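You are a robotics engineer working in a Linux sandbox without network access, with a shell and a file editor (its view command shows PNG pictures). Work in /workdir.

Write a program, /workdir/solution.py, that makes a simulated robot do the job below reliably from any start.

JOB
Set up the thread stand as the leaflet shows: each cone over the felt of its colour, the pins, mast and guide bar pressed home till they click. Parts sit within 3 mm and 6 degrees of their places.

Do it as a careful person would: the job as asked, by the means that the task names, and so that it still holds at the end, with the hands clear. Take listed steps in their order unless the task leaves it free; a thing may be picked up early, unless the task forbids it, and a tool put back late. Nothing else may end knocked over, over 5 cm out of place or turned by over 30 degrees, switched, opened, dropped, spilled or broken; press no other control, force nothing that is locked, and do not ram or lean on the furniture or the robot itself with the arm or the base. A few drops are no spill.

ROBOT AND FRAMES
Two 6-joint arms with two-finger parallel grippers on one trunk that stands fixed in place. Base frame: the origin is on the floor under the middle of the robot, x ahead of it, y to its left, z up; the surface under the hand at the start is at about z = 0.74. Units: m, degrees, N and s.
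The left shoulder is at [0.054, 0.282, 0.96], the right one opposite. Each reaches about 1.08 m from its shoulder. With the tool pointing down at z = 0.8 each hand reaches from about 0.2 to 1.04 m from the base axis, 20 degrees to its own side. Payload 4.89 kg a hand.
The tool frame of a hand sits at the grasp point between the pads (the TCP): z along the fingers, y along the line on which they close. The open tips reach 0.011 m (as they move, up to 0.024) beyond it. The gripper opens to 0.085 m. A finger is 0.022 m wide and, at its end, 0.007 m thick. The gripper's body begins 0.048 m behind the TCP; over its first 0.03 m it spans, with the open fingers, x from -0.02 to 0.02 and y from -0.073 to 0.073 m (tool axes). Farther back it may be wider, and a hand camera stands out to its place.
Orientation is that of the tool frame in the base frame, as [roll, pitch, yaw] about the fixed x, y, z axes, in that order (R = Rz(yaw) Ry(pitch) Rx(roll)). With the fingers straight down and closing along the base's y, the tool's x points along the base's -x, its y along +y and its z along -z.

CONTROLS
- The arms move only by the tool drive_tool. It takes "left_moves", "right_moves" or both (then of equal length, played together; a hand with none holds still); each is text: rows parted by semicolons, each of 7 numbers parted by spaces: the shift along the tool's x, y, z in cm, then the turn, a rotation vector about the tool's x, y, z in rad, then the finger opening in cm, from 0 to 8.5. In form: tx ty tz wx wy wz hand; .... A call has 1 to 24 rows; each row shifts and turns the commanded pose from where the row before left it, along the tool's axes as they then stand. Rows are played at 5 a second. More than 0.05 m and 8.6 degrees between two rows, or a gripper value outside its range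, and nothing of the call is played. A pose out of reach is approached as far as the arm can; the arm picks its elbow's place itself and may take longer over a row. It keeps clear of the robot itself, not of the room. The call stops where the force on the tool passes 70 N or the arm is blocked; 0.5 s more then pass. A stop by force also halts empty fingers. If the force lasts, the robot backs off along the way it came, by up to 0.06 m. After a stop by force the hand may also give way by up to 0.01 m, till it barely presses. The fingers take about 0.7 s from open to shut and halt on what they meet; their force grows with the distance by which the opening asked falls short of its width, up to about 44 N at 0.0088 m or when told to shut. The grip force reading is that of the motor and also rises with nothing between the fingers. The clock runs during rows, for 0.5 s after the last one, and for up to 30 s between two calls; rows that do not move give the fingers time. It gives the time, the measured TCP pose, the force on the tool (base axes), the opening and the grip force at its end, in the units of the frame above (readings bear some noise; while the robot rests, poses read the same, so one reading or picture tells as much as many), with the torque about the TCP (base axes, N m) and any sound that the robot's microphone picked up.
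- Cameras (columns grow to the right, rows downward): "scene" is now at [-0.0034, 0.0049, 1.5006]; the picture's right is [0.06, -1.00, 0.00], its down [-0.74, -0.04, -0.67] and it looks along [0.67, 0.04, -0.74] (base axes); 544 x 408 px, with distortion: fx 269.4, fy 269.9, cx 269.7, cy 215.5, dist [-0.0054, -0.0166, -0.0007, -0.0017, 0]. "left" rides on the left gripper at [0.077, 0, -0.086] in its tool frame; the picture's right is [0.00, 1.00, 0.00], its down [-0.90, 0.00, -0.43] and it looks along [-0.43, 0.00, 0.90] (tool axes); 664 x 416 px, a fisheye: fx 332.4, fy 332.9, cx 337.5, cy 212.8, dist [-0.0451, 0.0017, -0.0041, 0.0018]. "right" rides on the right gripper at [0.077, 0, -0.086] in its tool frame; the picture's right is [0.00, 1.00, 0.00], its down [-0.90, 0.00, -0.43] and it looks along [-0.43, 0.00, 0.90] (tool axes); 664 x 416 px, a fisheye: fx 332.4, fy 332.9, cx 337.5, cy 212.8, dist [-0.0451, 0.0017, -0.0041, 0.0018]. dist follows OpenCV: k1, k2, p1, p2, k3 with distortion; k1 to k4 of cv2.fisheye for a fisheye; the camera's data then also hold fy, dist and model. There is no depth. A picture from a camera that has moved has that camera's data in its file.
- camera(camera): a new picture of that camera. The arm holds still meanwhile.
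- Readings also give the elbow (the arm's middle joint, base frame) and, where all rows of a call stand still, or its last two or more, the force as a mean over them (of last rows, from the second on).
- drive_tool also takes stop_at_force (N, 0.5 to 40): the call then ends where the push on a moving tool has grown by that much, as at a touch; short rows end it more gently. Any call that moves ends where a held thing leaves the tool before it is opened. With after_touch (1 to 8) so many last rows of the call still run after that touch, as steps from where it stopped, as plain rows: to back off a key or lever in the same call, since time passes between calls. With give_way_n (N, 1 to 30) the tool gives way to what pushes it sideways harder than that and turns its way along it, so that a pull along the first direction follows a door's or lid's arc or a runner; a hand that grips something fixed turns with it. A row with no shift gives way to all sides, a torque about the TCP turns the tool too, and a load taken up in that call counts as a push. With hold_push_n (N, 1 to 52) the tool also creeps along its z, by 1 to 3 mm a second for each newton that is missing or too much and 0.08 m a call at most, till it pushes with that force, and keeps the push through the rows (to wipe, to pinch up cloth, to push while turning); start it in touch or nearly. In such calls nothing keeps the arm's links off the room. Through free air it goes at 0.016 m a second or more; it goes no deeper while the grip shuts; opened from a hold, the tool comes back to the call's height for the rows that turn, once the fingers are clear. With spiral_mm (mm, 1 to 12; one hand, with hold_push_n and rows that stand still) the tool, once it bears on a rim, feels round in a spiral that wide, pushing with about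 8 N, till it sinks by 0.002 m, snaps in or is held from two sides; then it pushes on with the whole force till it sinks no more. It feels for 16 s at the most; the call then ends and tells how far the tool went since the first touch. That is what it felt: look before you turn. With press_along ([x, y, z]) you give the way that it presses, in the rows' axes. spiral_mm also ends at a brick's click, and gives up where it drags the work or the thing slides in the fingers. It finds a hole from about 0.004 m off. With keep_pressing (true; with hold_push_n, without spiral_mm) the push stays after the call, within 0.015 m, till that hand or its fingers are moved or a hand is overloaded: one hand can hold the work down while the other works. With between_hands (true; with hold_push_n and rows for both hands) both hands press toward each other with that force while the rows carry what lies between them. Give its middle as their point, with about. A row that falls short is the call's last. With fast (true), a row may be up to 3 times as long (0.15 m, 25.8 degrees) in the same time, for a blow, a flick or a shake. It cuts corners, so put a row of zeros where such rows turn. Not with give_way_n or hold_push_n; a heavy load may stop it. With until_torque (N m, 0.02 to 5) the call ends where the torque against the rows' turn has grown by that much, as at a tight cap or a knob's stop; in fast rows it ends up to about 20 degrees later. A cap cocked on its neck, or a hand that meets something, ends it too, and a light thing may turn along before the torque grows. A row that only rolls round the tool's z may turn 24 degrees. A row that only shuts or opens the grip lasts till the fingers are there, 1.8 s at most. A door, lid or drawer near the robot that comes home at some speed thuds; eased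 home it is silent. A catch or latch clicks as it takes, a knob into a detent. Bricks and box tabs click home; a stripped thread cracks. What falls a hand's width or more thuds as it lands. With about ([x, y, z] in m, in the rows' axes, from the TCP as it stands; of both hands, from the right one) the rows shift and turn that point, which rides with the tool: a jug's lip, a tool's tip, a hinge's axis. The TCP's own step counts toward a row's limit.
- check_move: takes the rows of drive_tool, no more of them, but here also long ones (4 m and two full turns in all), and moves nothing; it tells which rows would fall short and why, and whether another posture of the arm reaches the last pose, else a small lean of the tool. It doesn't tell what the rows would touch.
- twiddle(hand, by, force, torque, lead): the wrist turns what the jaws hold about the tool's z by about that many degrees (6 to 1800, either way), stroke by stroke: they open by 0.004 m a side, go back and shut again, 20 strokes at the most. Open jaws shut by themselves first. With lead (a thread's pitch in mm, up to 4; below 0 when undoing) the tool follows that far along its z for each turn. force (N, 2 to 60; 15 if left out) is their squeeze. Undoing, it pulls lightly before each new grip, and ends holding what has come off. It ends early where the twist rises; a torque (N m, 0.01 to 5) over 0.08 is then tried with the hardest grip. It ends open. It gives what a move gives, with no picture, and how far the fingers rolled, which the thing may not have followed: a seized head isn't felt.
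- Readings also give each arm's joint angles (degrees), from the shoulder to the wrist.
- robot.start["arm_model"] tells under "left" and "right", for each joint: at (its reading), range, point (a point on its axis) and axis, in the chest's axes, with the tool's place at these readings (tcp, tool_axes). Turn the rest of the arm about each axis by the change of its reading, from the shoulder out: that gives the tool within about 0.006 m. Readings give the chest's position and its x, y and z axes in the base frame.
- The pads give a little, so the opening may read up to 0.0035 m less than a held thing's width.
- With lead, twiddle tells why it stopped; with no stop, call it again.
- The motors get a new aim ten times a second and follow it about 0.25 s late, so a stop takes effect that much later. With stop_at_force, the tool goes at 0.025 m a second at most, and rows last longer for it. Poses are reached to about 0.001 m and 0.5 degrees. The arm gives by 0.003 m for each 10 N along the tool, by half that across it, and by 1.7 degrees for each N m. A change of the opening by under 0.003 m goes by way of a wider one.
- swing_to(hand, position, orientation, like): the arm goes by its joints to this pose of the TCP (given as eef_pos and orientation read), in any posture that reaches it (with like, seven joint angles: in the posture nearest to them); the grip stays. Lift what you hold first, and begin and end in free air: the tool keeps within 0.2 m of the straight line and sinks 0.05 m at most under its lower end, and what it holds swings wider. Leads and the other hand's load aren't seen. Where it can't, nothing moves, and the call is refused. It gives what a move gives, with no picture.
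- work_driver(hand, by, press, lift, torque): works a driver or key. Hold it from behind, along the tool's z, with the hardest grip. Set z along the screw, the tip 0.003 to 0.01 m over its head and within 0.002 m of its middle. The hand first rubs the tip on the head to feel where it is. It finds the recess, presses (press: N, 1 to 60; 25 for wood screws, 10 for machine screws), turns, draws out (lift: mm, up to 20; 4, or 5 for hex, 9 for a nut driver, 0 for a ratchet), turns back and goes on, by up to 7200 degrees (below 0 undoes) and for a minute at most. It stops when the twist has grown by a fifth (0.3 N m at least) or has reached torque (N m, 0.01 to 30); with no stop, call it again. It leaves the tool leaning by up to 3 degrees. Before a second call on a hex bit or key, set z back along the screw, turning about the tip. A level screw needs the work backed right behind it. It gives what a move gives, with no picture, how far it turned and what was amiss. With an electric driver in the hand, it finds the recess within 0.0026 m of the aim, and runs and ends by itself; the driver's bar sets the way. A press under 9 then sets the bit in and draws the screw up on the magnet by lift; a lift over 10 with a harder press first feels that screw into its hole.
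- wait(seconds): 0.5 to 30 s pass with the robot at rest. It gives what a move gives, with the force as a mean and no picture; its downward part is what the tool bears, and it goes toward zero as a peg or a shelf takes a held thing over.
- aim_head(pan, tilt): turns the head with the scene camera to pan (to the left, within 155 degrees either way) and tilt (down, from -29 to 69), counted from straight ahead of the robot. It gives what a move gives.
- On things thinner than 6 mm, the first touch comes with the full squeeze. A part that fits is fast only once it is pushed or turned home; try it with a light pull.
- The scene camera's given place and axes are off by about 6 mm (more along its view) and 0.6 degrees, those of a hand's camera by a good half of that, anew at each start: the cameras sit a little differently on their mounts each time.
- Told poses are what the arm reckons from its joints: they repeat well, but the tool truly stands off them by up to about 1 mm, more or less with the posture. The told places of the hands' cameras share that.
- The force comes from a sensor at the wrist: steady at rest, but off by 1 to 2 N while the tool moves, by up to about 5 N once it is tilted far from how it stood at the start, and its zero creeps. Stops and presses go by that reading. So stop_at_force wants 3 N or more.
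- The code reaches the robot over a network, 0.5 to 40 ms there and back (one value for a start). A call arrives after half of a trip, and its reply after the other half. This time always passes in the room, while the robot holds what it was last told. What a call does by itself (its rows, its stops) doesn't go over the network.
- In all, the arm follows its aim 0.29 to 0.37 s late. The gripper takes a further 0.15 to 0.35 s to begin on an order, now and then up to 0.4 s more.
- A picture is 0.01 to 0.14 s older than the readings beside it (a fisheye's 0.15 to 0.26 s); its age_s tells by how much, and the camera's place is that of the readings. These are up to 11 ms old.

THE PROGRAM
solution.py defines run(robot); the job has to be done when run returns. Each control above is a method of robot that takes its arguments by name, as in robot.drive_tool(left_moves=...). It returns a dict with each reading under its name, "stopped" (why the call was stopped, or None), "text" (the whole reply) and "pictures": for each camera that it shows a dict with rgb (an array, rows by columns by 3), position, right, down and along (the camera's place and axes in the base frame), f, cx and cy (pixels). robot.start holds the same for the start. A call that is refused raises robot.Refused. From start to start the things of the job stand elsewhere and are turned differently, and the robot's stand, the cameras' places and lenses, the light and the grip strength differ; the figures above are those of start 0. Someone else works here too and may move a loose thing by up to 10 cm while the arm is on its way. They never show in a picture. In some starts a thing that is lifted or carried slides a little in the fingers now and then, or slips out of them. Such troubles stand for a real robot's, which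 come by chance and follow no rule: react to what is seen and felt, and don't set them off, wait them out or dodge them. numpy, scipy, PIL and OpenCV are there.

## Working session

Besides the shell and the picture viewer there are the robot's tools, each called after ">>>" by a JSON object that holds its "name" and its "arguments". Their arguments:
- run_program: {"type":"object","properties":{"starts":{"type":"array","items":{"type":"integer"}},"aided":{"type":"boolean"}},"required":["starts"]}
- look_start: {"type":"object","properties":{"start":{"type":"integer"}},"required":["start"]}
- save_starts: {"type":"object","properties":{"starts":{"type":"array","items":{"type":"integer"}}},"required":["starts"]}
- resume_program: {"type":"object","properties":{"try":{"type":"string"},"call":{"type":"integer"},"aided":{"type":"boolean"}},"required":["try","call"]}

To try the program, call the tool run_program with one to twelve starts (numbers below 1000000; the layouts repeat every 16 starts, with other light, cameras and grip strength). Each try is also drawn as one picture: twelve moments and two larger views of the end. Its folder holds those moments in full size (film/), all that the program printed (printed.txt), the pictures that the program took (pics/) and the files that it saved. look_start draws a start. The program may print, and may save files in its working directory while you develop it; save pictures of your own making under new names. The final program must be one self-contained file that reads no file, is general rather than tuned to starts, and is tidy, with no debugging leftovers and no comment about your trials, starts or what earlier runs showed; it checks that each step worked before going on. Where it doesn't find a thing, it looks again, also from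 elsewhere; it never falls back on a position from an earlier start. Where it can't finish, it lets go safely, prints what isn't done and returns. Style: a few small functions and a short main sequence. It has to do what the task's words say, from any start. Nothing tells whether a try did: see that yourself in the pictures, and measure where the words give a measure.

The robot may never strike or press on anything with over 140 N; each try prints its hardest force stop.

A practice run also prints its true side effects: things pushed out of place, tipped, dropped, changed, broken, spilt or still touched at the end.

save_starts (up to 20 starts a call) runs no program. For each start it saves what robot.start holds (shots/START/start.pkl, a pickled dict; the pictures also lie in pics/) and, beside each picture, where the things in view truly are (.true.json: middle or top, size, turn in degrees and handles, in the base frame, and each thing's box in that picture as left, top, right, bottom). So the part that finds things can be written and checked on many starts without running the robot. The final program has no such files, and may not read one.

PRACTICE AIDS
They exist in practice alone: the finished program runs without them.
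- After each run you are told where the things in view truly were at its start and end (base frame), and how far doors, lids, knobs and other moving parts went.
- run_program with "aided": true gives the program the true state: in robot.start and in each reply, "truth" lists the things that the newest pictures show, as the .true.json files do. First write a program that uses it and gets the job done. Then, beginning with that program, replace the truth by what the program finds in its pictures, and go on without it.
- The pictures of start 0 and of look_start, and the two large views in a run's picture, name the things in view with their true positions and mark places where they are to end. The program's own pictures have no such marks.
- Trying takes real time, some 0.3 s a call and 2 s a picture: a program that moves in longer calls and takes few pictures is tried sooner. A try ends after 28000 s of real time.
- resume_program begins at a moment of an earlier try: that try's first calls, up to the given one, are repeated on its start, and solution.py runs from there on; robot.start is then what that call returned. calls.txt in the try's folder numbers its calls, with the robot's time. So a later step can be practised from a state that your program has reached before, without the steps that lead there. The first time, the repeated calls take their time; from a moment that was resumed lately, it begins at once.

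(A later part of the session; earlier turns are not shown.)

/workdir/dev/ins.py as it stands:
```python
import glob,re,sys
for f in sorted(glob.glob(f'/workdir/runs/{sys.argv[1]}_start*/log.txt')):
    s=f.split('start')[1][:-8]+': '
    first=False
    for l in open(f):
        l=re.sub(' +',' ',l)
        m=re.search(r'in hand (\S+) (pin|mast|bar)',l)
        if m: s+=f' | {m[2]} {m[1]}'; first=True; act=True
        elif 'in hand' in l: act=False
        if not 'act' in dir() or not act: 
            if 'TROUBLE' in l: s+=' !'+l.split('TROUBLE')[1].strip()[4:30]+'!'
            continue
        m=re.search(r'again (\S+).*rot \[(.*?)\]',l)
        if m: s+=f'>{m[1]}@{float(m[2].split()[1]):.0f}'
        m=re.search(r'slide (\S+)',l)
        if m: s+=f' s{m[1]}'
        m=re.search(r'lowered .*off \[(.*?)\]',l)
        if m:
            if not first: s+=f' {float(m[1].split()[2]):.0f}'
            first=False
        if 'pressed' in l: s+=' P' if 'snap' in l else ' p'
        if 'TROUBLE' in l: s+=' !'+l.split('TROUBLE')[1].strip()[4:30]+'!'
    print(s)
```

>>> {"name": "run_program", "arguments": {"starts": [76,77,78,79,80,81,82,83,84,85,86,87], "aided": true}}

```text
start 76: the program ran to its end; ended at 595 s after 318 calls; force stops 0; side effects: none; picture: runs/018_start76/film.png
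truly, at the start (base frame, m): thread stand base middle [0.733, 0.09, 0.749], turned 180.0 degrees; black cone holder middle [1.025, 0.325, 0.757], turned -103.0 degrees; yellow thread cone middle [0.637, -0.342, 0.774], turned 179.0 degrees; blue spool cap middle [0.798, -0.25, 0.747], turned -126.0 degrees; black cone holder middle [0.641, 0.278, 0.757], turned 33.0 degrees; green thread cone middle [0.763, -0.363, 0.774], turned 64.0 degrees; blue spool cap middle [0.771, -0.189, 0.747], turned 24.0 degrees; black cone holder middle [0.931, 0.037, 0.757], turned 174.0 degrees; red thread cone middle [0.927, -0.048, 0.774], turned 37.0 degrees; blue spool cap middle [0.88, -0.214, 0.747], turned -174.0 degrees; spool pin middle [0.751, 0.199, 0.804], turned -90.0 degrees; spool pin middle [0.806, 0.198, 0.804], turned -90.0 degrees; spool pin middle [0.861, 0.198, 0.804], turned -90.0 degrees; flat mast middle [0.926, 0.198, 0.832], turned -90.0 degrees; orange guide bar middle [0.727, -0.064, 0.748], turned 165.0 degrees; wooden pin block middle [0.841, 0.198, 0.752], turned -90.0 degrees
truly, at the end (base frame, m): thread stand base middle [0.733, 0.09, 0.749], turned 180.0 degrees; black cone holder middle [0.645, 0.105, 0.778], turned 159.0 degrees; yellow thread cone middle [0.821, 0.104, 0.798], turned -151.0 degrees; blue spool cap middle [0.734, 0.104, 0.839], turned -32.0 degrees; black cone holder middle [0.821, 0.104, 0.778], turned -63.0 degrees; green thread cone middle [0.735, 0.104, 0.798], turned 111.0 degrees; blue spool cap middle [0.822, 0.104, 0.839], turned -35.0 degrees; black cone holder middle [0.734, 0.104, 0.778], turned 148.0 degrees; red thread cone middle [0.646, 0.106, 0.798], turned 67.0 degrees; blue spool cap middle [0.645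, 0.105, 0.839], turned -83.0 degrees; spool pin middle [0.734, 0.104, 0.799], turned 180.0 degrees; spool pin middle [0.645, 0.105, 0.799], turned 179.0 degrees; flat mast middle [0.733, 0.052, 0.827], turned 179.0 degrees; orange guide bar middle [0.733, 0.052, 0.904], turned 180.0 degrees
the stand is set up

start 77: the program ran to its end; ended at 719 s after 344 calls; force stops 0; side effects: none; picture: runs/018_start77/film.png
truly, at the start (base frame, m): thread stand base middle [0.635, 0.031, 0.749], turned -95.0 degrees; black cone holder middle [0.502, 0.365, 0.757], turned 81.0 degrees; yellow thread cone middle [0.569, -0.203, 0.774], turned 177.0 degrees; blue spool cap middle [0.655, -0.199, 0.747], turned 53.0 degrees; black cone holder middle [0.582, 0.317, 0.757], turned -43.0 degrees; green thread cone middle [0.485, -0.071, 0.774], turned 86.0 degrees; blue spool cap middle [0.796, -0.254, 0.747], turned -105.0 degrees; black cone holder middle [0.829, 0.185, 0.757], turned 78.0 degrees; red thread cone middle [0.482, 0.095, 0.774], turned 61.0 degrees; blue spool cap middle [0.842, -0.189, 0.747], turned 42.0 degrees; spool pin middle [0.539, 0.24, 0.804], turned -96.0 degrees; spool pin middle [0.594, 0.234, 0.804], turned -96.0 degrees; spool pin middle [0.648, 0.228, 0.804], turned -96.0 degrees; flat mast middle [0.713, 0.221, 0.832], turned -96.0 degrees; orange guide bar middle [0.754, -0.047, 0.748], turned 81.0 degrees; wooden pin block middle [0.628, 0.23, 0.752], turned -96.0 degrees
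truly, at the end (base frame, m): thread stand base middle [0.635, 0.031, 0.749], turned -95.0 degrees; black cone holder middle [0.628, 0.119, 0.778], turned 65.0 degrees; yellow thread cone middle [0.629, 0.119, 0.798], turned -173.0 degrees; blue spool cap middle [0.628, 0.119, 0.839], turned 103.0 degrees; black cone holder middle [0.621, 0.031, 0.778], turned -116.0 degrees; green thread cone middle [0.621, 0.031, 0.798], turned 101.0 degrees; blue spool cap middle [0.621, 0.032, 0.839], turned -116.0 degrees; black cone holder middle [0.614, -0.056, 0.778], turned 63.0 degrees; red thread cone middle [0.614, -0.056, 0.798], turned 57.0 degrees; blue spool cap middle [0.615, -0.056, 0.839], turned 37.0 degrees; spool pin middle [0.628, 0.119, 0.799], turned -95.0 degrees; spool pin middle [0.621, 0.032, 0.799], turned -95.0 degrees; spool pin middle [0.614, -0.056, 0.799], turned -95.0 degrees; flat mast middle [0.672, 0.028, 0.827], turned -94.0 degrees; orange guide bar middle [0.672, 0.028, 0.904], turned 85.0 degrees; wooden pin block middle [0.628, 0.23, 0.752], turned -96.0 degrees
the stand is set up

start 78: the program ran to its end; ended at 512 s after 294 calls; force stops 0; side effects: none; picture: runs/018_start78/film.png
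truly, at the start (base frame, m): thread stand base middle [0.754, -0.003, 0.749], turned -89.0 degrees; black cone holder middle [0.631, -0.002, 0.757], turned 149.0 degrees; yellow thread cone middle [0.596, -0.23, 0.774], turned 159.0 degrees; blue spool cap middle [0.759, -0.4, 0.747], turned -152.0 degrees; black cone holder middle [0.579, 0.349, 0.757], turned -102.0 degrees; green thread cone middle [0.893, -0.141, 0.774], turned -110.0 degrees; blue spool cap middle [0.909, -0.25, 0.747], turned -178.0 degrees; black cone holder middle [0.487, 0.228, 0.757], turned 99.0 degrees; red thread cone middle [0.748, -0.29, 0.774], turned 167.0 degrees; blue spool cap middle [0.625, -0.157, 0.747], turned -114.0 degrees; spool pin middle [0.684, 0.252, 0.804], turned -95.0 degrees; spool pin middle [0.739, 0.247, 0.804], turned -95.0 degrees; spool pin middle [0.794, 0.242, 0.804], turned -95.0 degrees; flat mast middle [0.859, 0.236, 0.832], turned -95.0 degrees; orange guide bar middle [0.873, 0.025, 0.748], turned 76.0 degrees; wooden pin block middle [0.774, 0.244, 0.752], turned -95.0 degrees
truly, at the end (base frame, m): thread stand base middle [0.754, -0.003, 0.749], turned -89.0 degrees; black cone holder middle [0.742, -0.091, 0.778], turned 112.0 degrees; yellow thread cone middle [0.738, 0.084, 0.798], turned -170.0 degrees; blue spool cap middle [0.741, -0.003, 0.839], turned -137.0 degrees; black cone holder middle [0.74, -0.003, 0.778], turned -107.0 degrees; green thread cone middle [0.741, -0.004, 0.798], turned -78.0 degrees; blue spool cap middle [0.742, -0.091, 0.839], turned -176.0 degrees; black cone holder middle [0.738, 0.085, 0.778], turned 107.0 degrees; red thread cone middle [0.743, -0.091, 0.798], turned -147.0 degrees; blue spool cap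 middle [0.738, 0.085, 0.839], turned -82.0 degrees; spool pin middle [0.738, 0.085, 0.798], turned -88.0 degrees; spool pin middle [0.741, -0.003, 0.799], turned -89.0 degrees; flat mast middle [0.792, -0.002, 0.827], turned -89.0 degrees; orange guide bar middle [0.792, -0.002, 0.904], turned 91.0 degrees
the stand is set up

start 79: the program ran to its end; ended at 569 s after 319 calls; force stops 0; side effects: none; picture: runs/018_start79/film.png
truly, at the start (base frame, m): thread stand base middle [0.491, 0.145, 0.749], turned -23.0 degrees; black cone holder middle [0.846, 0.183, 0.757], turned -117.0 degrees; yellow thread cone middle [0.811, 0.038, 0.774], turned -128.0 degrees; blue spool cap middle [0.823, -0.15, 0.747], turned -36.0 degrees; black cone holder middle [0.826, 0.319, 0.757], turned 39.0 degrees; green thread cone middle [0.622, -0.321, 0.774], turned -172.0 degrees; blue spool cap middle [0.61, -0.002, 0.747], turned -156.0 degrees; black cone holder middle [0.768, 0.498, 0.757], turned 26.0 degrees; red thread cone middle [0.679, -0.128, 0.774], turned 108.0 degrees; blue spool cap middle [0.562, -0.145, 0.747], turned -135.0 degrees; spool pin middle [0.556, 0.326, 0.804], turned -89.0 degrees; spool pin middle [0.611, 0.327, 0.804], turned -89.0 degrees; spool pin middle [0.666, 0.328, 0.804], turned -89.0 degrees; flat mast middle [0.731, 0.33, 0.832], turned -89.0 degrees; orange guide bar middle [0.711, 0.103, 0.748], turned -75.0 degrees; wooden pin block middle [0.646, 0.328, 0.752], turned -89.0 degrees
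truly, at the end (base frame, m): thread stand base middle [0.491, 0.145, 0.749], turned -23.0 degrees; black cone holder middle [0.567, 0.098, 0.778], turned -48.0 degrees; yellow thread cone middle [0.404, 0.167, 0.798], turned -107.0 degrees; blue spool cap middle [0.485, 0.133, 0.839], turned 16.0 degrees; black cone holder middle [0.404, 0.166, 0.778], turned 147.0 degrees; green thread cone middle [0.484, 0.132, 0.798], turned -148.0 degrees; blue spool cap middle [0.404, 0.167, 0.839], turned -164.0 degrees; black cone holder middle [0.485, 0.132, 0.778], turned 85.0 degrees; red thread cone middle [0.567, 0.098, 0.798], turned 115.0 degrees; blue spool cap middle [0.567, 0.098, 0.839], turned -85.0 degrees; spool pin middle [0.404, 0.167, 0.799], turned -23.0 degrees; spool pin middle [0.485, 0.132, 0.798], turned -23.0 degrees; flat mast middle [0.505, 0.18, 0.827], turned -23.0 degrees; orange guide bar middle [0.505, 0.18, 0.904], turned -23.0 degrees; wooden pin block middle [0.646, 0.328, 0.752], turned -89.0 degrees
the stand is set up

start 80: the program ran to its end; ended at 523 s after 295 calls; force stops 0; side effects: none; picture: runs/018_start80/film.png
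truly, at the start (base frame, m): thread stand base middle [0.695, 0.058, 0.749], turned -89.0 degrees; black cone holder middle [0.826, 0.428, 0.757], turned -139.0 degrees; yellow thread cone middle [0.86, -0.289, 0.774], turned -164.0 degrees; blue spool cap middle [0.69, -0.341, 0.747], turned 16.0 degrees; black cone holder middle [0.565, 0.278, 0.757], turned -143.0 degrees; green thread cone middle [0.454, -0.112, 0.774], turned 33.0 degrees; blue spool cap middle [0.794, -0.134, 0.747], turned 12.0 degrees; black cone holder middle [0.599, 0.426, 0.757], turned -102.0 degrees; red thread cone middle [0.538, 0.09, 0.774], turned 180.0 degrees; blue spool cap middle [0.789, -0.317, 0.747], turned -66.0 degrees; spool pin middle [0.666, 0.308, 0.804], turned -104.0 degrees; spool pin middle [0.719, 0.294, 0.804], turned -104.0 degrees; spool pin middle [0.772, 0.281, 0.804], turned -104.0 degrees; flat mast middle [0.835, 0.264, 0.832], turned -104.0 degrees; orange guide bar middle [0.833, 0.015, 0.748], turned -119.0 degrees; wooden pin block middle [0.753, 0.286, 0.752], turned -104.0 degrees
truly, at the end (base frame, m): thread stand base middle [0.695, 0.058, 0.749], turned -89.0 degrees; black cone holder middle [0.682, -0.03, 0.778], turned -161.0 degrees; yellow thread cone middle [0.68, 0.146, 0.798], turned -132.0 degrees; blue spool cap middle [0.68, 0.146, 0.839], turned 20.0 degrees; black cone holder middle [0.681, 0.058, 0.778], turned -145.0 degrees; green thread cone middle [0.682, 0.057, 0.798], turned 64.0 degrees; blue spool cap middle [0.681, 0.058, 0.839], turned -3.0 degrees; black cone holder middle [0.68, 0.146, 0.778], turned -110.0 degrees; red thread cone middle [0.682, -0.03, 0.798], turned 151.0 degrees; blue spool cap middle [0.683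, -0.031, 0.839], turned -68.0 degrees; spool pin middle [0.68, 0.146, 0.799], turned -104.0 degrees; spool pin middle [0.681, 0.058, 0.799], turned -104.0 degrees; spool pin middle [0.683, -0.03, 0.799], turned -89.0 degrees; flat mast middle [0.733, 0.059, 0.827], turned -89.0 degrees; orange guide bar middle [0.733, 0.059, 0.904], turned -89.0 degrees
the stand is set up

start 81: the program ran to its end; ended at 769 s after 383 calls; force stops 0; side effects: none; picture: runs/018_start81/film.png
truly, at the start (base frame, m): thread stand base middle [0.648, 0.089, 0.749], turned 24.0 degrees; black cone holder middle [0.551, 0.247, 0.757], turned 124.0 degrees; yellow thread cone middle [0.946, -0.047, 0.774], turned 36.0 degrees; blue spool cap middle [1.044, -0.192, 0.747], turned -74.0 degrees; black cone holder middle [0.672, 0.457, 0.757], turned -12.0 degrees; green thread cone middle [0.688, -0.274, 0.774], turned 101.0 degrees; blue spool cap middle [0.866, 0.015, 0.747], turned 45.0 degrees; black cone holder middle [0.844, 0.432, 0.757], turned -120.0 degrees; red thread cone middle [0.643, -0.129, 0.774], turned 33.0 degrees; blue spool cap middle [0.865, -0.179, 0.747], turned 152.0 degrees; spool pin middle [0.735, 0.314, 0.804], turned -82.0 degrees; spool pin middle [0.79, 0.321, 0.804], turned -82.0 degrees; spool pin middle [0.844, 0.329, 0.804], turned -82.0 degrees; flat mast middle [0.909, 0.338, 0.832], turned -82.0 degrees; orange guide bar middle [0.929, 0.116, 0.748], turned -147.0 degrees; wooden pin block middle [0.825, 0.326, 0.752], turned -82.0 degrees
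truly, at the end (base frame, m): thread stand base middle [0.648, 0.09, 0.749], turned 24.0 degrees; black cone holder middle [0.654, 0.076, 0.778], turned 53.0 degrees; yellow thread cone middle [0.574, 0.04, 0.798], turned 106.0 degrees; blue spool cap middle [0.654, 0.077, 0.839], turned -2.0 degrees; black cone holder middle [0.573, 0.04, 0.778], turned -131.0 degrees; green thread cone middle [0.653, 0.076, 0.798], turned 171.0 degrees; blue spool cap middle [0.574, 0.04, 0.839], turned 40.0 degrees; black cone holder middle [0.734, 0.113, 0.778], turned 162.0 degrees; red thread cone middle [0.734, 0.112, 0.798], turned 43.0 degrees; blue spool cap middle [0.734, 0.113, 0.839], turned -108.0 degrees; spool pin middle [0.573, 0.041, 0.799], turned -171.0 degrees; spool pin middle [0.654, 0.077, 0.799], turned -155.0 degrees; flat mast middle [0.632, 0.124, 0.827], turned -156.0 degrees; orange guide bar middle [0.632, 0.124, 0.904], turned -155.0 degrees
the pin slipped out of the fingers
the stand is set up

start 82: the program ran to its end; ended at 612 s after 318 calls; force stops 0; side effects: none; picture: runs/018_start82/film.png
truly, at the start (base frame, m): thread stand base middle [0.59, 0.031, 0.749], turned -3.0 degrees; black cone holder middle [0.737, 0.312, 0.757], turned 69.0 degrees; yellow thread cone middle [0.884, -0.138, 0.774], turned -88.0 degrees; blue spool cap middle [0.798, -0.097, 0.747], turned 36.0 degrees; black cone holder middle [0.52, 0.321, 0.757], turned 82.0 degrees; green thread cone middle [0.602, -0.136, 0.774], turned -177.0 degrees; blue spool cap middle [0.779, -0.317, 0.747], turned 100.0 degrees; black cone holder middle [0.841, 0.43, 0.757], turned 151.0 degrees; red thread cone middle [0.801, 0.066, 0.774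], turned -128.0 degrees; blue spool cap middle [0.663, -0.142, 0.747], turned -176.0 degrees; spool pin middle [0.56, 0.168, 0.804], turned -86.0 degrees; spool pin middle [0.615, 0.172, 0.804], turned -86.0 degrees; spool pin middle [0.67, 0.175, 0.804], turned -86.0 degrees; flat mast middle [0.734, 0.179, 0.832], turned -86.0 degrees; orange guide bar middle [0.948, 0.169, 0.748], turned -105.0 degrees; wooden pin block middle [0.65, 0.174, 0.752], turned -86.0 degrees
truly, at the end (base frame, m): thread stand base middle [0.59, 0.031, 0.749], turned -3.0 degrees; black cone holder middle [0.677, 0.014, 0.778], turned -29.0 degrees; yellow thread cone middle [0.502, 0.021, 0.798], turned -62.0 degrees; blue spool cap middle [0.501, 0.021, 0.839], turned 109.0 degrees; black cone holder middle [0.501, 0.021, 0.778], turned -18.0 degrees; green thread cone middle [0.59, 0.018, 0.798], turned -150.0 degrees; blue spool cap middle [0.589, 0.018, 0.839], turned -172.0 degrees; black cone holder middle [0.589, 0.017, 0.778], turned 45.0 degrees; red thread cone middle [0.677, 0.014, 0.798], turned -115.0 degrees; blue spool cap middle [0.677, 0.013, 0.839], turned -104.0 degrees; spool pin middle [0.501, 0.021, 0.798], turned -167.0 degrees; spool pin middle [0.589, 0.018, 0.799], turned -33.0 degrees; flat mast middle [0.591, 0.069, 0.827], turned 177.0 degrees; orange guide bar middle [0.591, 0.069, 0.904], turned -3.0 degrees
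the stand is set up

start 83: the program ran to its end; ended at 674 s after 359 calls; force stops 0; side effects: none; picture: runs/018_start83/film.png
truly, at the start (base frame, m): thread stand base middle [0.732, 0.013, 0.749], turned -86.0 degrees; black cone holder middle [0.764, 0.45, 0.757], turned -150.0 degrees; yellow thread cone middle [0.757, -0.189, 0.774], turned 177.0 degrees; blue spool cap middle [0.86, -0.305, 0.747], turned -172.0 degrees; black cone holder middle [0.457, 0.263, 0.757], turned 31.0 degrees; green thread cone middle [0.474, -0.107, 0.774], turned 22.0 degrees; blue spool cap middle [0.657, -0.274, 0.747], turned -95.0 degrees; black cone holder middle [0.556, 0.205, 0.757], turned -107.0 degrees; red thread cone middle [0.613, 0.115, 0.774], turned 81.0 degrees; blue spool cap middle [0.898, 0.024, 0.747], turned 169.0 degrees; spool pin middle [0.677, 0.323, 0.804], turned -111.0 degrees; spool pin middle [0.728, 0.304, 0.804], turned -111.0 degrees; spool pin middle [0.78, 0.284, 0.804], turned -111.0 degrees; flat mast middle [0.84, 0.262, 0.832], turned -111.0 degrees; orange guide bar middle [0.611, -0.074, 0.748], turned 82.0 degrees; wooden pin block middle [0.761, 0.291, 0.752], turned -111.0 degrees
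truly, at the end (base frame, m): thread stand base middle [0.732, 0.013, 0.749], turned -86.0 degrees; black cone holder middle [0.725, -0.076, 0.778], turned -152.0 degrees; yellow thread cone middle [0.712, 0.1, 0.798], turned -164.0 degrees; blue spool cap middle [0.725, -0.076, 0.839], turned -167.0 degrees; black cone holder middle [0.712, 0.1, 0.778], turned 26.0 degrees; green thread cone middle [0.718, 0.011, 0.798], turned 21.0 degrees; blue spool cap middle [0.719, 0.012, 0.839], turned -91.0 degrees; red thread cone middle [0.725, -0.076, 0.798], turned 56.0 degrees; blue spool cap middle [0.712, 0.099, 0.839], turned -171.0 degrees; spool pin middle [0.712, 0.1, 0.798], turned -116.0 degrees; spool pin middle [0.719, 0.012, 0.799], turned -101.0 degrees; spool pin middle [0.725, -0.076, 0.799], turned -86.0 degrees; flat mast middle [0.77, 0.016, 0.827], turned -86.0 degrees; orange guide bar middle [0.77, 0.016, 0.904], turned 94.0 degrees
the stand is set up

start 84: the program ran to its end; ended at 596 s after 321 calls; force stops 0; side effects: none; picture: runs/018_start84/film.png
truly, at the start (base frame, m): thread stand base middle [0.665, -0.085, 0.749], turned 162.0 degrees; black cone holder middle [0.73, 0.073, 0.757], turned -66.0 degrees; yellow thread cone middle [0.813, 0.143, 0.774], turned 164.0 degrees; blue spool cap middle [0.93, -0.224, 0.747], turned 152.0 degrees; black cone holder middle [0.781, 0.353, 0.757], turned -166.0 degrees; green thread cone middle [0.883, -0.102, 0.774], turned -59.0 degrees; blue spool cap middle [0.845, -0.317, 0.747], turned 73.0 degrees; black cone holder middle [0.969, 0.175, 0.757], turned 175.0 degrees; red thread cone middle [0.716, -0.338, 0.774], turned -99.0 degrees; blue spool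 cap middle [0.693, -0.224, 0.747], turned 135.0 degrees; spool pin middle [0.687, 0.254, 0.804], turned -101.0 degrees; spool pin middle [0.741, 0.244, 0.804], turned -101.0 degrees; spool pin middle [0.795, 0.233, 0.804], turned -101.0 degrees; flat mast middle [0.859, 0.221, 0.832], turned -101.0 degrees; orange guide bar middle [0.885, 0.066, 0.748], turned -87.0 degrees; wooden pin block middle [0.775, 0.237, 0.752], turned -101.0 degrees
truly, at the end (base frame, m): thread stand base middle [0.664, -0.085, 0.749], turned 162.0 degrees; yellow thread cone middle [0.752, -0.099, 0.798], turned 55.0 degrees; blue spool cap middle [0.585, -0.045, 0.839], turned -133.0 degrees; black cone holder middle [0.669, -0.072, 0.778], turned 109.0 degrees; green thread cone middle [0.67, -0.072, 0.798], turned -47.0 degrees; blue spool cap middle [0.669, -0.072, 0.839], turned 142.0 degrees; black cone holder middle [0.585, -0.045, 0.778], turned 49.0 degrees; red thread cone middle [0.586, -0.046, 0.798], turned -71.0 degrees; blue spool cap middle [0.753, -0.099, 0.839], turned -152.0 degrees; spool pin middle [0.669, -0.072, 0.799], turned 164.0 degrees; spool pin middle [0.585, -0.045, 0.799], turned 162.0 degrees; flat mast middle [0.653, -0.122, 0.827], turned 162.0 degrees; orange guide bar middle [0.653, -0.122, 0.904], turned -18.0 degrees
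the stand is set up

start 85: the program ran to its end; ended at 526 s after 296 calls; force stops 0; side effects: none; picture: runs/018_start85/film.png
truly, at the start (base frame, m): thread stand base middle [0.46, 0.03, 0.749], turned 84.0 degrees; black cone holder middle [0.448, 0.221, 0.757], turned 96.0 degrees; yellow thread cone middle [0.636, -0.047, 0.774], turned 76.0 degrees; blue spool cap middle [0.664, 0.108, 0.747], turned -122.0 degrees; black cone holder middle [0.743, 0.119, 0.757], turned -98.0 degrees; green thread cone middle [0.769, -0.239, 0.774], turned -22.0 degrees; blue spool cap middle [0.833, -0.068, 0.747], turned 1.0 degrees; black cone holder middle [0.563, 0.348, 0.757], turned -22.0 degrees; red thread cone middle [0.452, -0.234, 0.774], turned 113.0 degrees; blue spool cap middle [0.81, -0.164, 0.747], turned 177.0 degrees; spool pin middle [0.584, 0.215, 0.804], turned -95.0 degrees; spool pin middle [0.638, 0.21, 0.804], turned -95.0 degrees; spool pin middle [0.693, 0.206, 0.804], turned -95.0 degrees; flat mast middle [0.758, 0.2, 0.832], turned -95.0 degrees; orange guide bar middle [0.717, 0.321, 0.748], turned 158.0 degrees; wooden pin block middle [0.673, 0.207, 0.752], turned -95.0 degrees
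truly, at the end (base frame, m): thread stand base middle [0.46, 0.03, 0.749], turned 84.0 degrees; black cone holder middle [0.474, 0.029, 0.778], turned 25.0 degrees; yellow thread cone middle [0.465, -0.058, 0.798], turned 70.0 degrees; blue spool cap middle [0.465, -0.058, 0.839], turned -115.0 degrees; black cone holder middle [0.484, 0.117, 0.778], turned -163.0 degrees; green thread cone middle [0.474, 0.028, 0.798], turned 16.0 degrees; blue spool cap middle [0.484, 0.116, 0.839], turned -22.0 degrees; black cone holder middle [0.465, -0.058, 0.778], turned -29.0 degrees; red thread cone middle [0.484, 0.116, 0.798], turned 151.0 degrees; blue spool cap middle [0.474, 0.029, 0.839], turned 154.0 degrees; spool pin middle [0.465, -0.058, 0.799], turned -96.0 degrees; spool pin middle [0.474, 0.029, 0.798], turned -95.0 degrees; spool pin middle [0.483, 0.117, 0.799], turned -96.0 degrees; flat mast middle [0.422, 0.034, 0.827], turned -96.0 degrees; orange guide bar middle [0.422, 0.034, 0.904], turned 84.0 degrees
the stand is set up

start 86: the program ran to its end; ended at 527 s after 295 calls; force stops 0; side effects: none; picture: runs/018_start86/film.png
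truly, at the start (base frame, m): thread stand base middle [0.68, 0.128, 0.749], turned -87.0 degrees; black cone holder middle [0.526, 0.143, 0.757], turned -36.0 degrees; yellow thread cone middle [0.949, -0.167, 0.774], turned 126.0 degrees; blue spool cap middle [0.875, -0.043, 0.747], turned -176.0 degrees; black cone holder middle [0.419, 0.266, 0.757], turned 62.0 degrees; green thread cone middle [0.792, -0.122, 0.774], turned -105.0 degrees; blue spool cap middle [0.639, -0.068, 0.747], turned -29.0 degrees; black cone holder middle [0.567, 0.34, 0.757], turned 84.0 degrees; red thread cone middle [0.478, -0.001, 0.774], turned 62.0 degrees; blue spool cap middle [0.671, -0.165, 0.747], turned -104.0 degrees; spool pin middle [0.655, 0.321, 0.804], turned -80.0 degrees; spool pin middle [0.709, 0.33, 0.804], turned -80.0 degrees; spool pin middle [0.763, 0.339, 0.804], turned -80.0 degrees; flat mast middle [0.827, 0.35, 0.832], turned -80.0 degrees; orange guide bar middle [0.813, 0.073, 0.748], turned 80.0 degrees; wooden pin block middle [0.743, 0.336, 0.752], turned -80.0 degrees
truly, at the end (base frame, m): thread stand base middle [0.68, 0.128, 0.749], turned -87.0 degrees; black cone holder middle [0.67, 0.039, 0.778], turned -21.0 degrees; yellow thread cone middle [0.661, 0.214, 0.798], turned 160.0 degrees; blue spool cap middle [0.671, 0.039, 0.839], turned 171.0 degrees; black cone holder middle [0.661, 0.214, 0.778], turned 70.0 degrees; green thread cone middle [0.666, 0.126, 0.798], turned -72.0 degrees; blue spool cap middle [0.661, 0.214, 0.839], turned 27.0 degrees; black cone holder middle [0.666, 0.126, 0.778], turned 83.0 degrees; red thread cone middle [0.67, 0.039, 0.798], turned 51.0 degrees; blue spool cap middle [0.665, 0.127,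 0.839], turned -60.0 degrees; spool pin middle [0.661, 0.214, 0.799], turned -87.0 degrees; spool pin middle [0.665, 0.127, 0.799], turned -87.0 degrees; flat mast middle [0.718, 0.13, 0.827], turned -86.0 degrees; orange guide bar middle [0.718, 0.13, 0.904], turned 93.0 degrees
the stand is set up

start 87: the program ran to its end; ended at 523 s after 296 calls; force stops 0; side effects: none; picture: runs/018_start87/film.png
truly, at the start (base frame, m): thread stand base middle [0.565, 0.025, 0.749], turned 151.0 degrees; black cone holder middle [0.854, 0.368, 0.757], turned -113.0 degrees; yellow thread cone middle [0.684, -0.31, 0.774], turned 47.0 degrees; blue spool cap middle [0.722, -0.217, 0.747], turned 0.0 degrees; black cone holder middle [0.747, 0.3, 0.757], turned -170.0 degrees; green thread cone middle [0.787, -0.113, 0.774], turned 91.0 degrees; blue spool cap middle [0.911, -0.143, 0.747], turned -108.0 degrees; black cone holder middle [1.044, 0.221, 0.757], turned 154.0 degrees; red thread cone middle [0.602, -0.189, 0.774], turned 149.0 degrees; blue spool cap middle [0.884, -0.063, 0.747], turned 140.0 degrees; spool pin middle [0.643, 0.21, 0.804], turned -88.0 degrees; spool pin middle [0.698, 0.212, 0.804], turned -88.0 degrees; spool pin middle [0.753, 0.214, 0.804], turned -88.0 degrees; flat mast middle [0.818, 0.216, 0.832], turned -88.0 degrees; orange guide bar middle [0.797, 0.057, 0.748], turned 86.0 degrees; wooden pin block middle [0.733, 0.213, 0.752], turned -88.0 degrees
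truly, at the end (base frame, m): thread stand base middle [0.565, 0.025, 0.749], turned 151.0 degrees; black cone holder middle [0.572, 0.038, 0.778], turned -51.0 degrees; yellow thread cone middle [0.65, -0.004, 0.798], turned 78.0 degrees; blue spool cap middle [0.495, 0.08, 0.839], turned 61.0 degrees; black cone holder middle [0.649, -0.005, 0.778], turned -53.0 degrees; green thread cone middle [0.572, 0.038, 0.798], turned 91.0 degrees; blue spool cap middle [0.649, -0.004, 0.839], turned -61.0 degrees; black cone holder middle [0.495, 0.08, 0.778], turned -101.0 degrees; red thread cone middle [0.495, 0.08, 0.798], turned 150.0 degrees; blue spool cap middle [0.572, 0.038, 0.839], turned -175.0 degrees; spool pin middle [0.572, 0.038, 0.799], turned -16.0 degrees; spool pin middle [0.495, 0.08, 0.799], turned -32.0 degrees; flat mast middle [0.547, -0.008, 0.827], turned 151.0 degrees; orange guide bar middle [0.547, -0.008, 0.904], turned 151.0 degrees
the stand is set up
```

```bash
cd /workdir && cat src/z_exp.py | head -3 && python3 dev/ins.py 018 | cut -c1-220 | head -70; wc -l src/*.py
```

```text
EXPERIMENT=dict(drops=0,kinds=None)
_ga=Logged.__getattr__
def _getattr(s,n):
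76:  | pin 0.96 s-0.7 7 P | pin 0.89 s-0.3 8 P | pin 0.98 s-0.1 7 P | mast 0.99 s0.3 0 P | bar 0.86 s-0.1 0 P
77:  | pin 0.92 s-0.1 8 P | pin 0.91 s0.2 8 P | pin 0.89 s0.1 8 P | mast 0.87 s-0.0 1 P | bar 0.86 s0.1 0 P
78:  | pin 0.81 s-0.1 8 P | pin 0.77>0.85@-0 s0.3 8 P | pin 0.79 s-0.1 8 P | mast 0.98 s-0.6 1 P | bar 0.89 s0.1 1 P
79:  | pin 0.77>0.85@0 s0.3 8 P | pin 1.00 s-0.5 8 P | pin 0.88 s-0.7 8 P | mast 0.74>1.00@2 s-0.3 -0 P | bar 0.86 s0.1 8 P
80:  | pin 0.86 s0.1 8 P | pin 0.91 s0.1 8 P | pin 0.90 s-0.7 8 P | mast 1.00 s-0.1 1 P | bar 0.80 s-0.1 1 P
81:  | pin 0.88 s-0.1 8 P | pin 0.85 s0.3 8 P !pin slipped out of the fin! | pin 0.92 s0.4 8 P | mast 0.98>1.06@1 s-1.2 -0 P | bar 0.77>0.91@-0 s1.0 11 11 5 P
82:  | pin 0.71>0.79@-0 s-0.0 11 8 P | pin 0.73>0.81@-0 s0.2 8 P | pin 0.78 s0.1 8 P | mast 0.96 s-0.1 -1 P | bar 0.93 s0.2 0 P
83:  | pin 0.85 s-0.2 8 P | pin 0.81 s-0.1 8 P | pin 0.85 s-0.6 8 P | mast 0.98 s0.9 1 P | bar 0.81 s0.3 8 P
84:  | pin 0.84 s-0.2 8 P | pin 0.78>0.86@-1 s-0.1 8 P | pin 0.78 s-0.2 11 7 P | mast 0.67>0.75@-1 s-0.5 -0 P | bar 0.85 s0.2 1 P
85:  | pin 0.95 s-0.8 7 P | pin 0.92 s-0.2 7 P | pin 1.00 s-0.7 8 P | mast 1.00 s-0.3 -0 P | bar 0.85 s0.1 7 P
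86:  | pin 0.90 s-0.1 8 P | pin 0.69>0.77@-0 s-0.4 8 P | pin 0.80 s-0.6 8 P | mast 0.83 s-0.4 1 P | bar 0.84 s-0.0 1 P
87:  | pin 0.91 s-0.4 8 P | pin 0.72>0.80@-1 s0.0 8 P | pin 0.74>0.83@-2 s-0.2 8 P | mast 0.98 s-0.0 1 P | bar 0.88 s-0.2 1 P
  172 src/a_models.py
  313 src/b_vision.py
  209 src/c_arm.py
  403 src/d_world.py
  556 src/e_work.py
   57 src/z_debug.py
   54 src/z_exp.py
 1764 total
```

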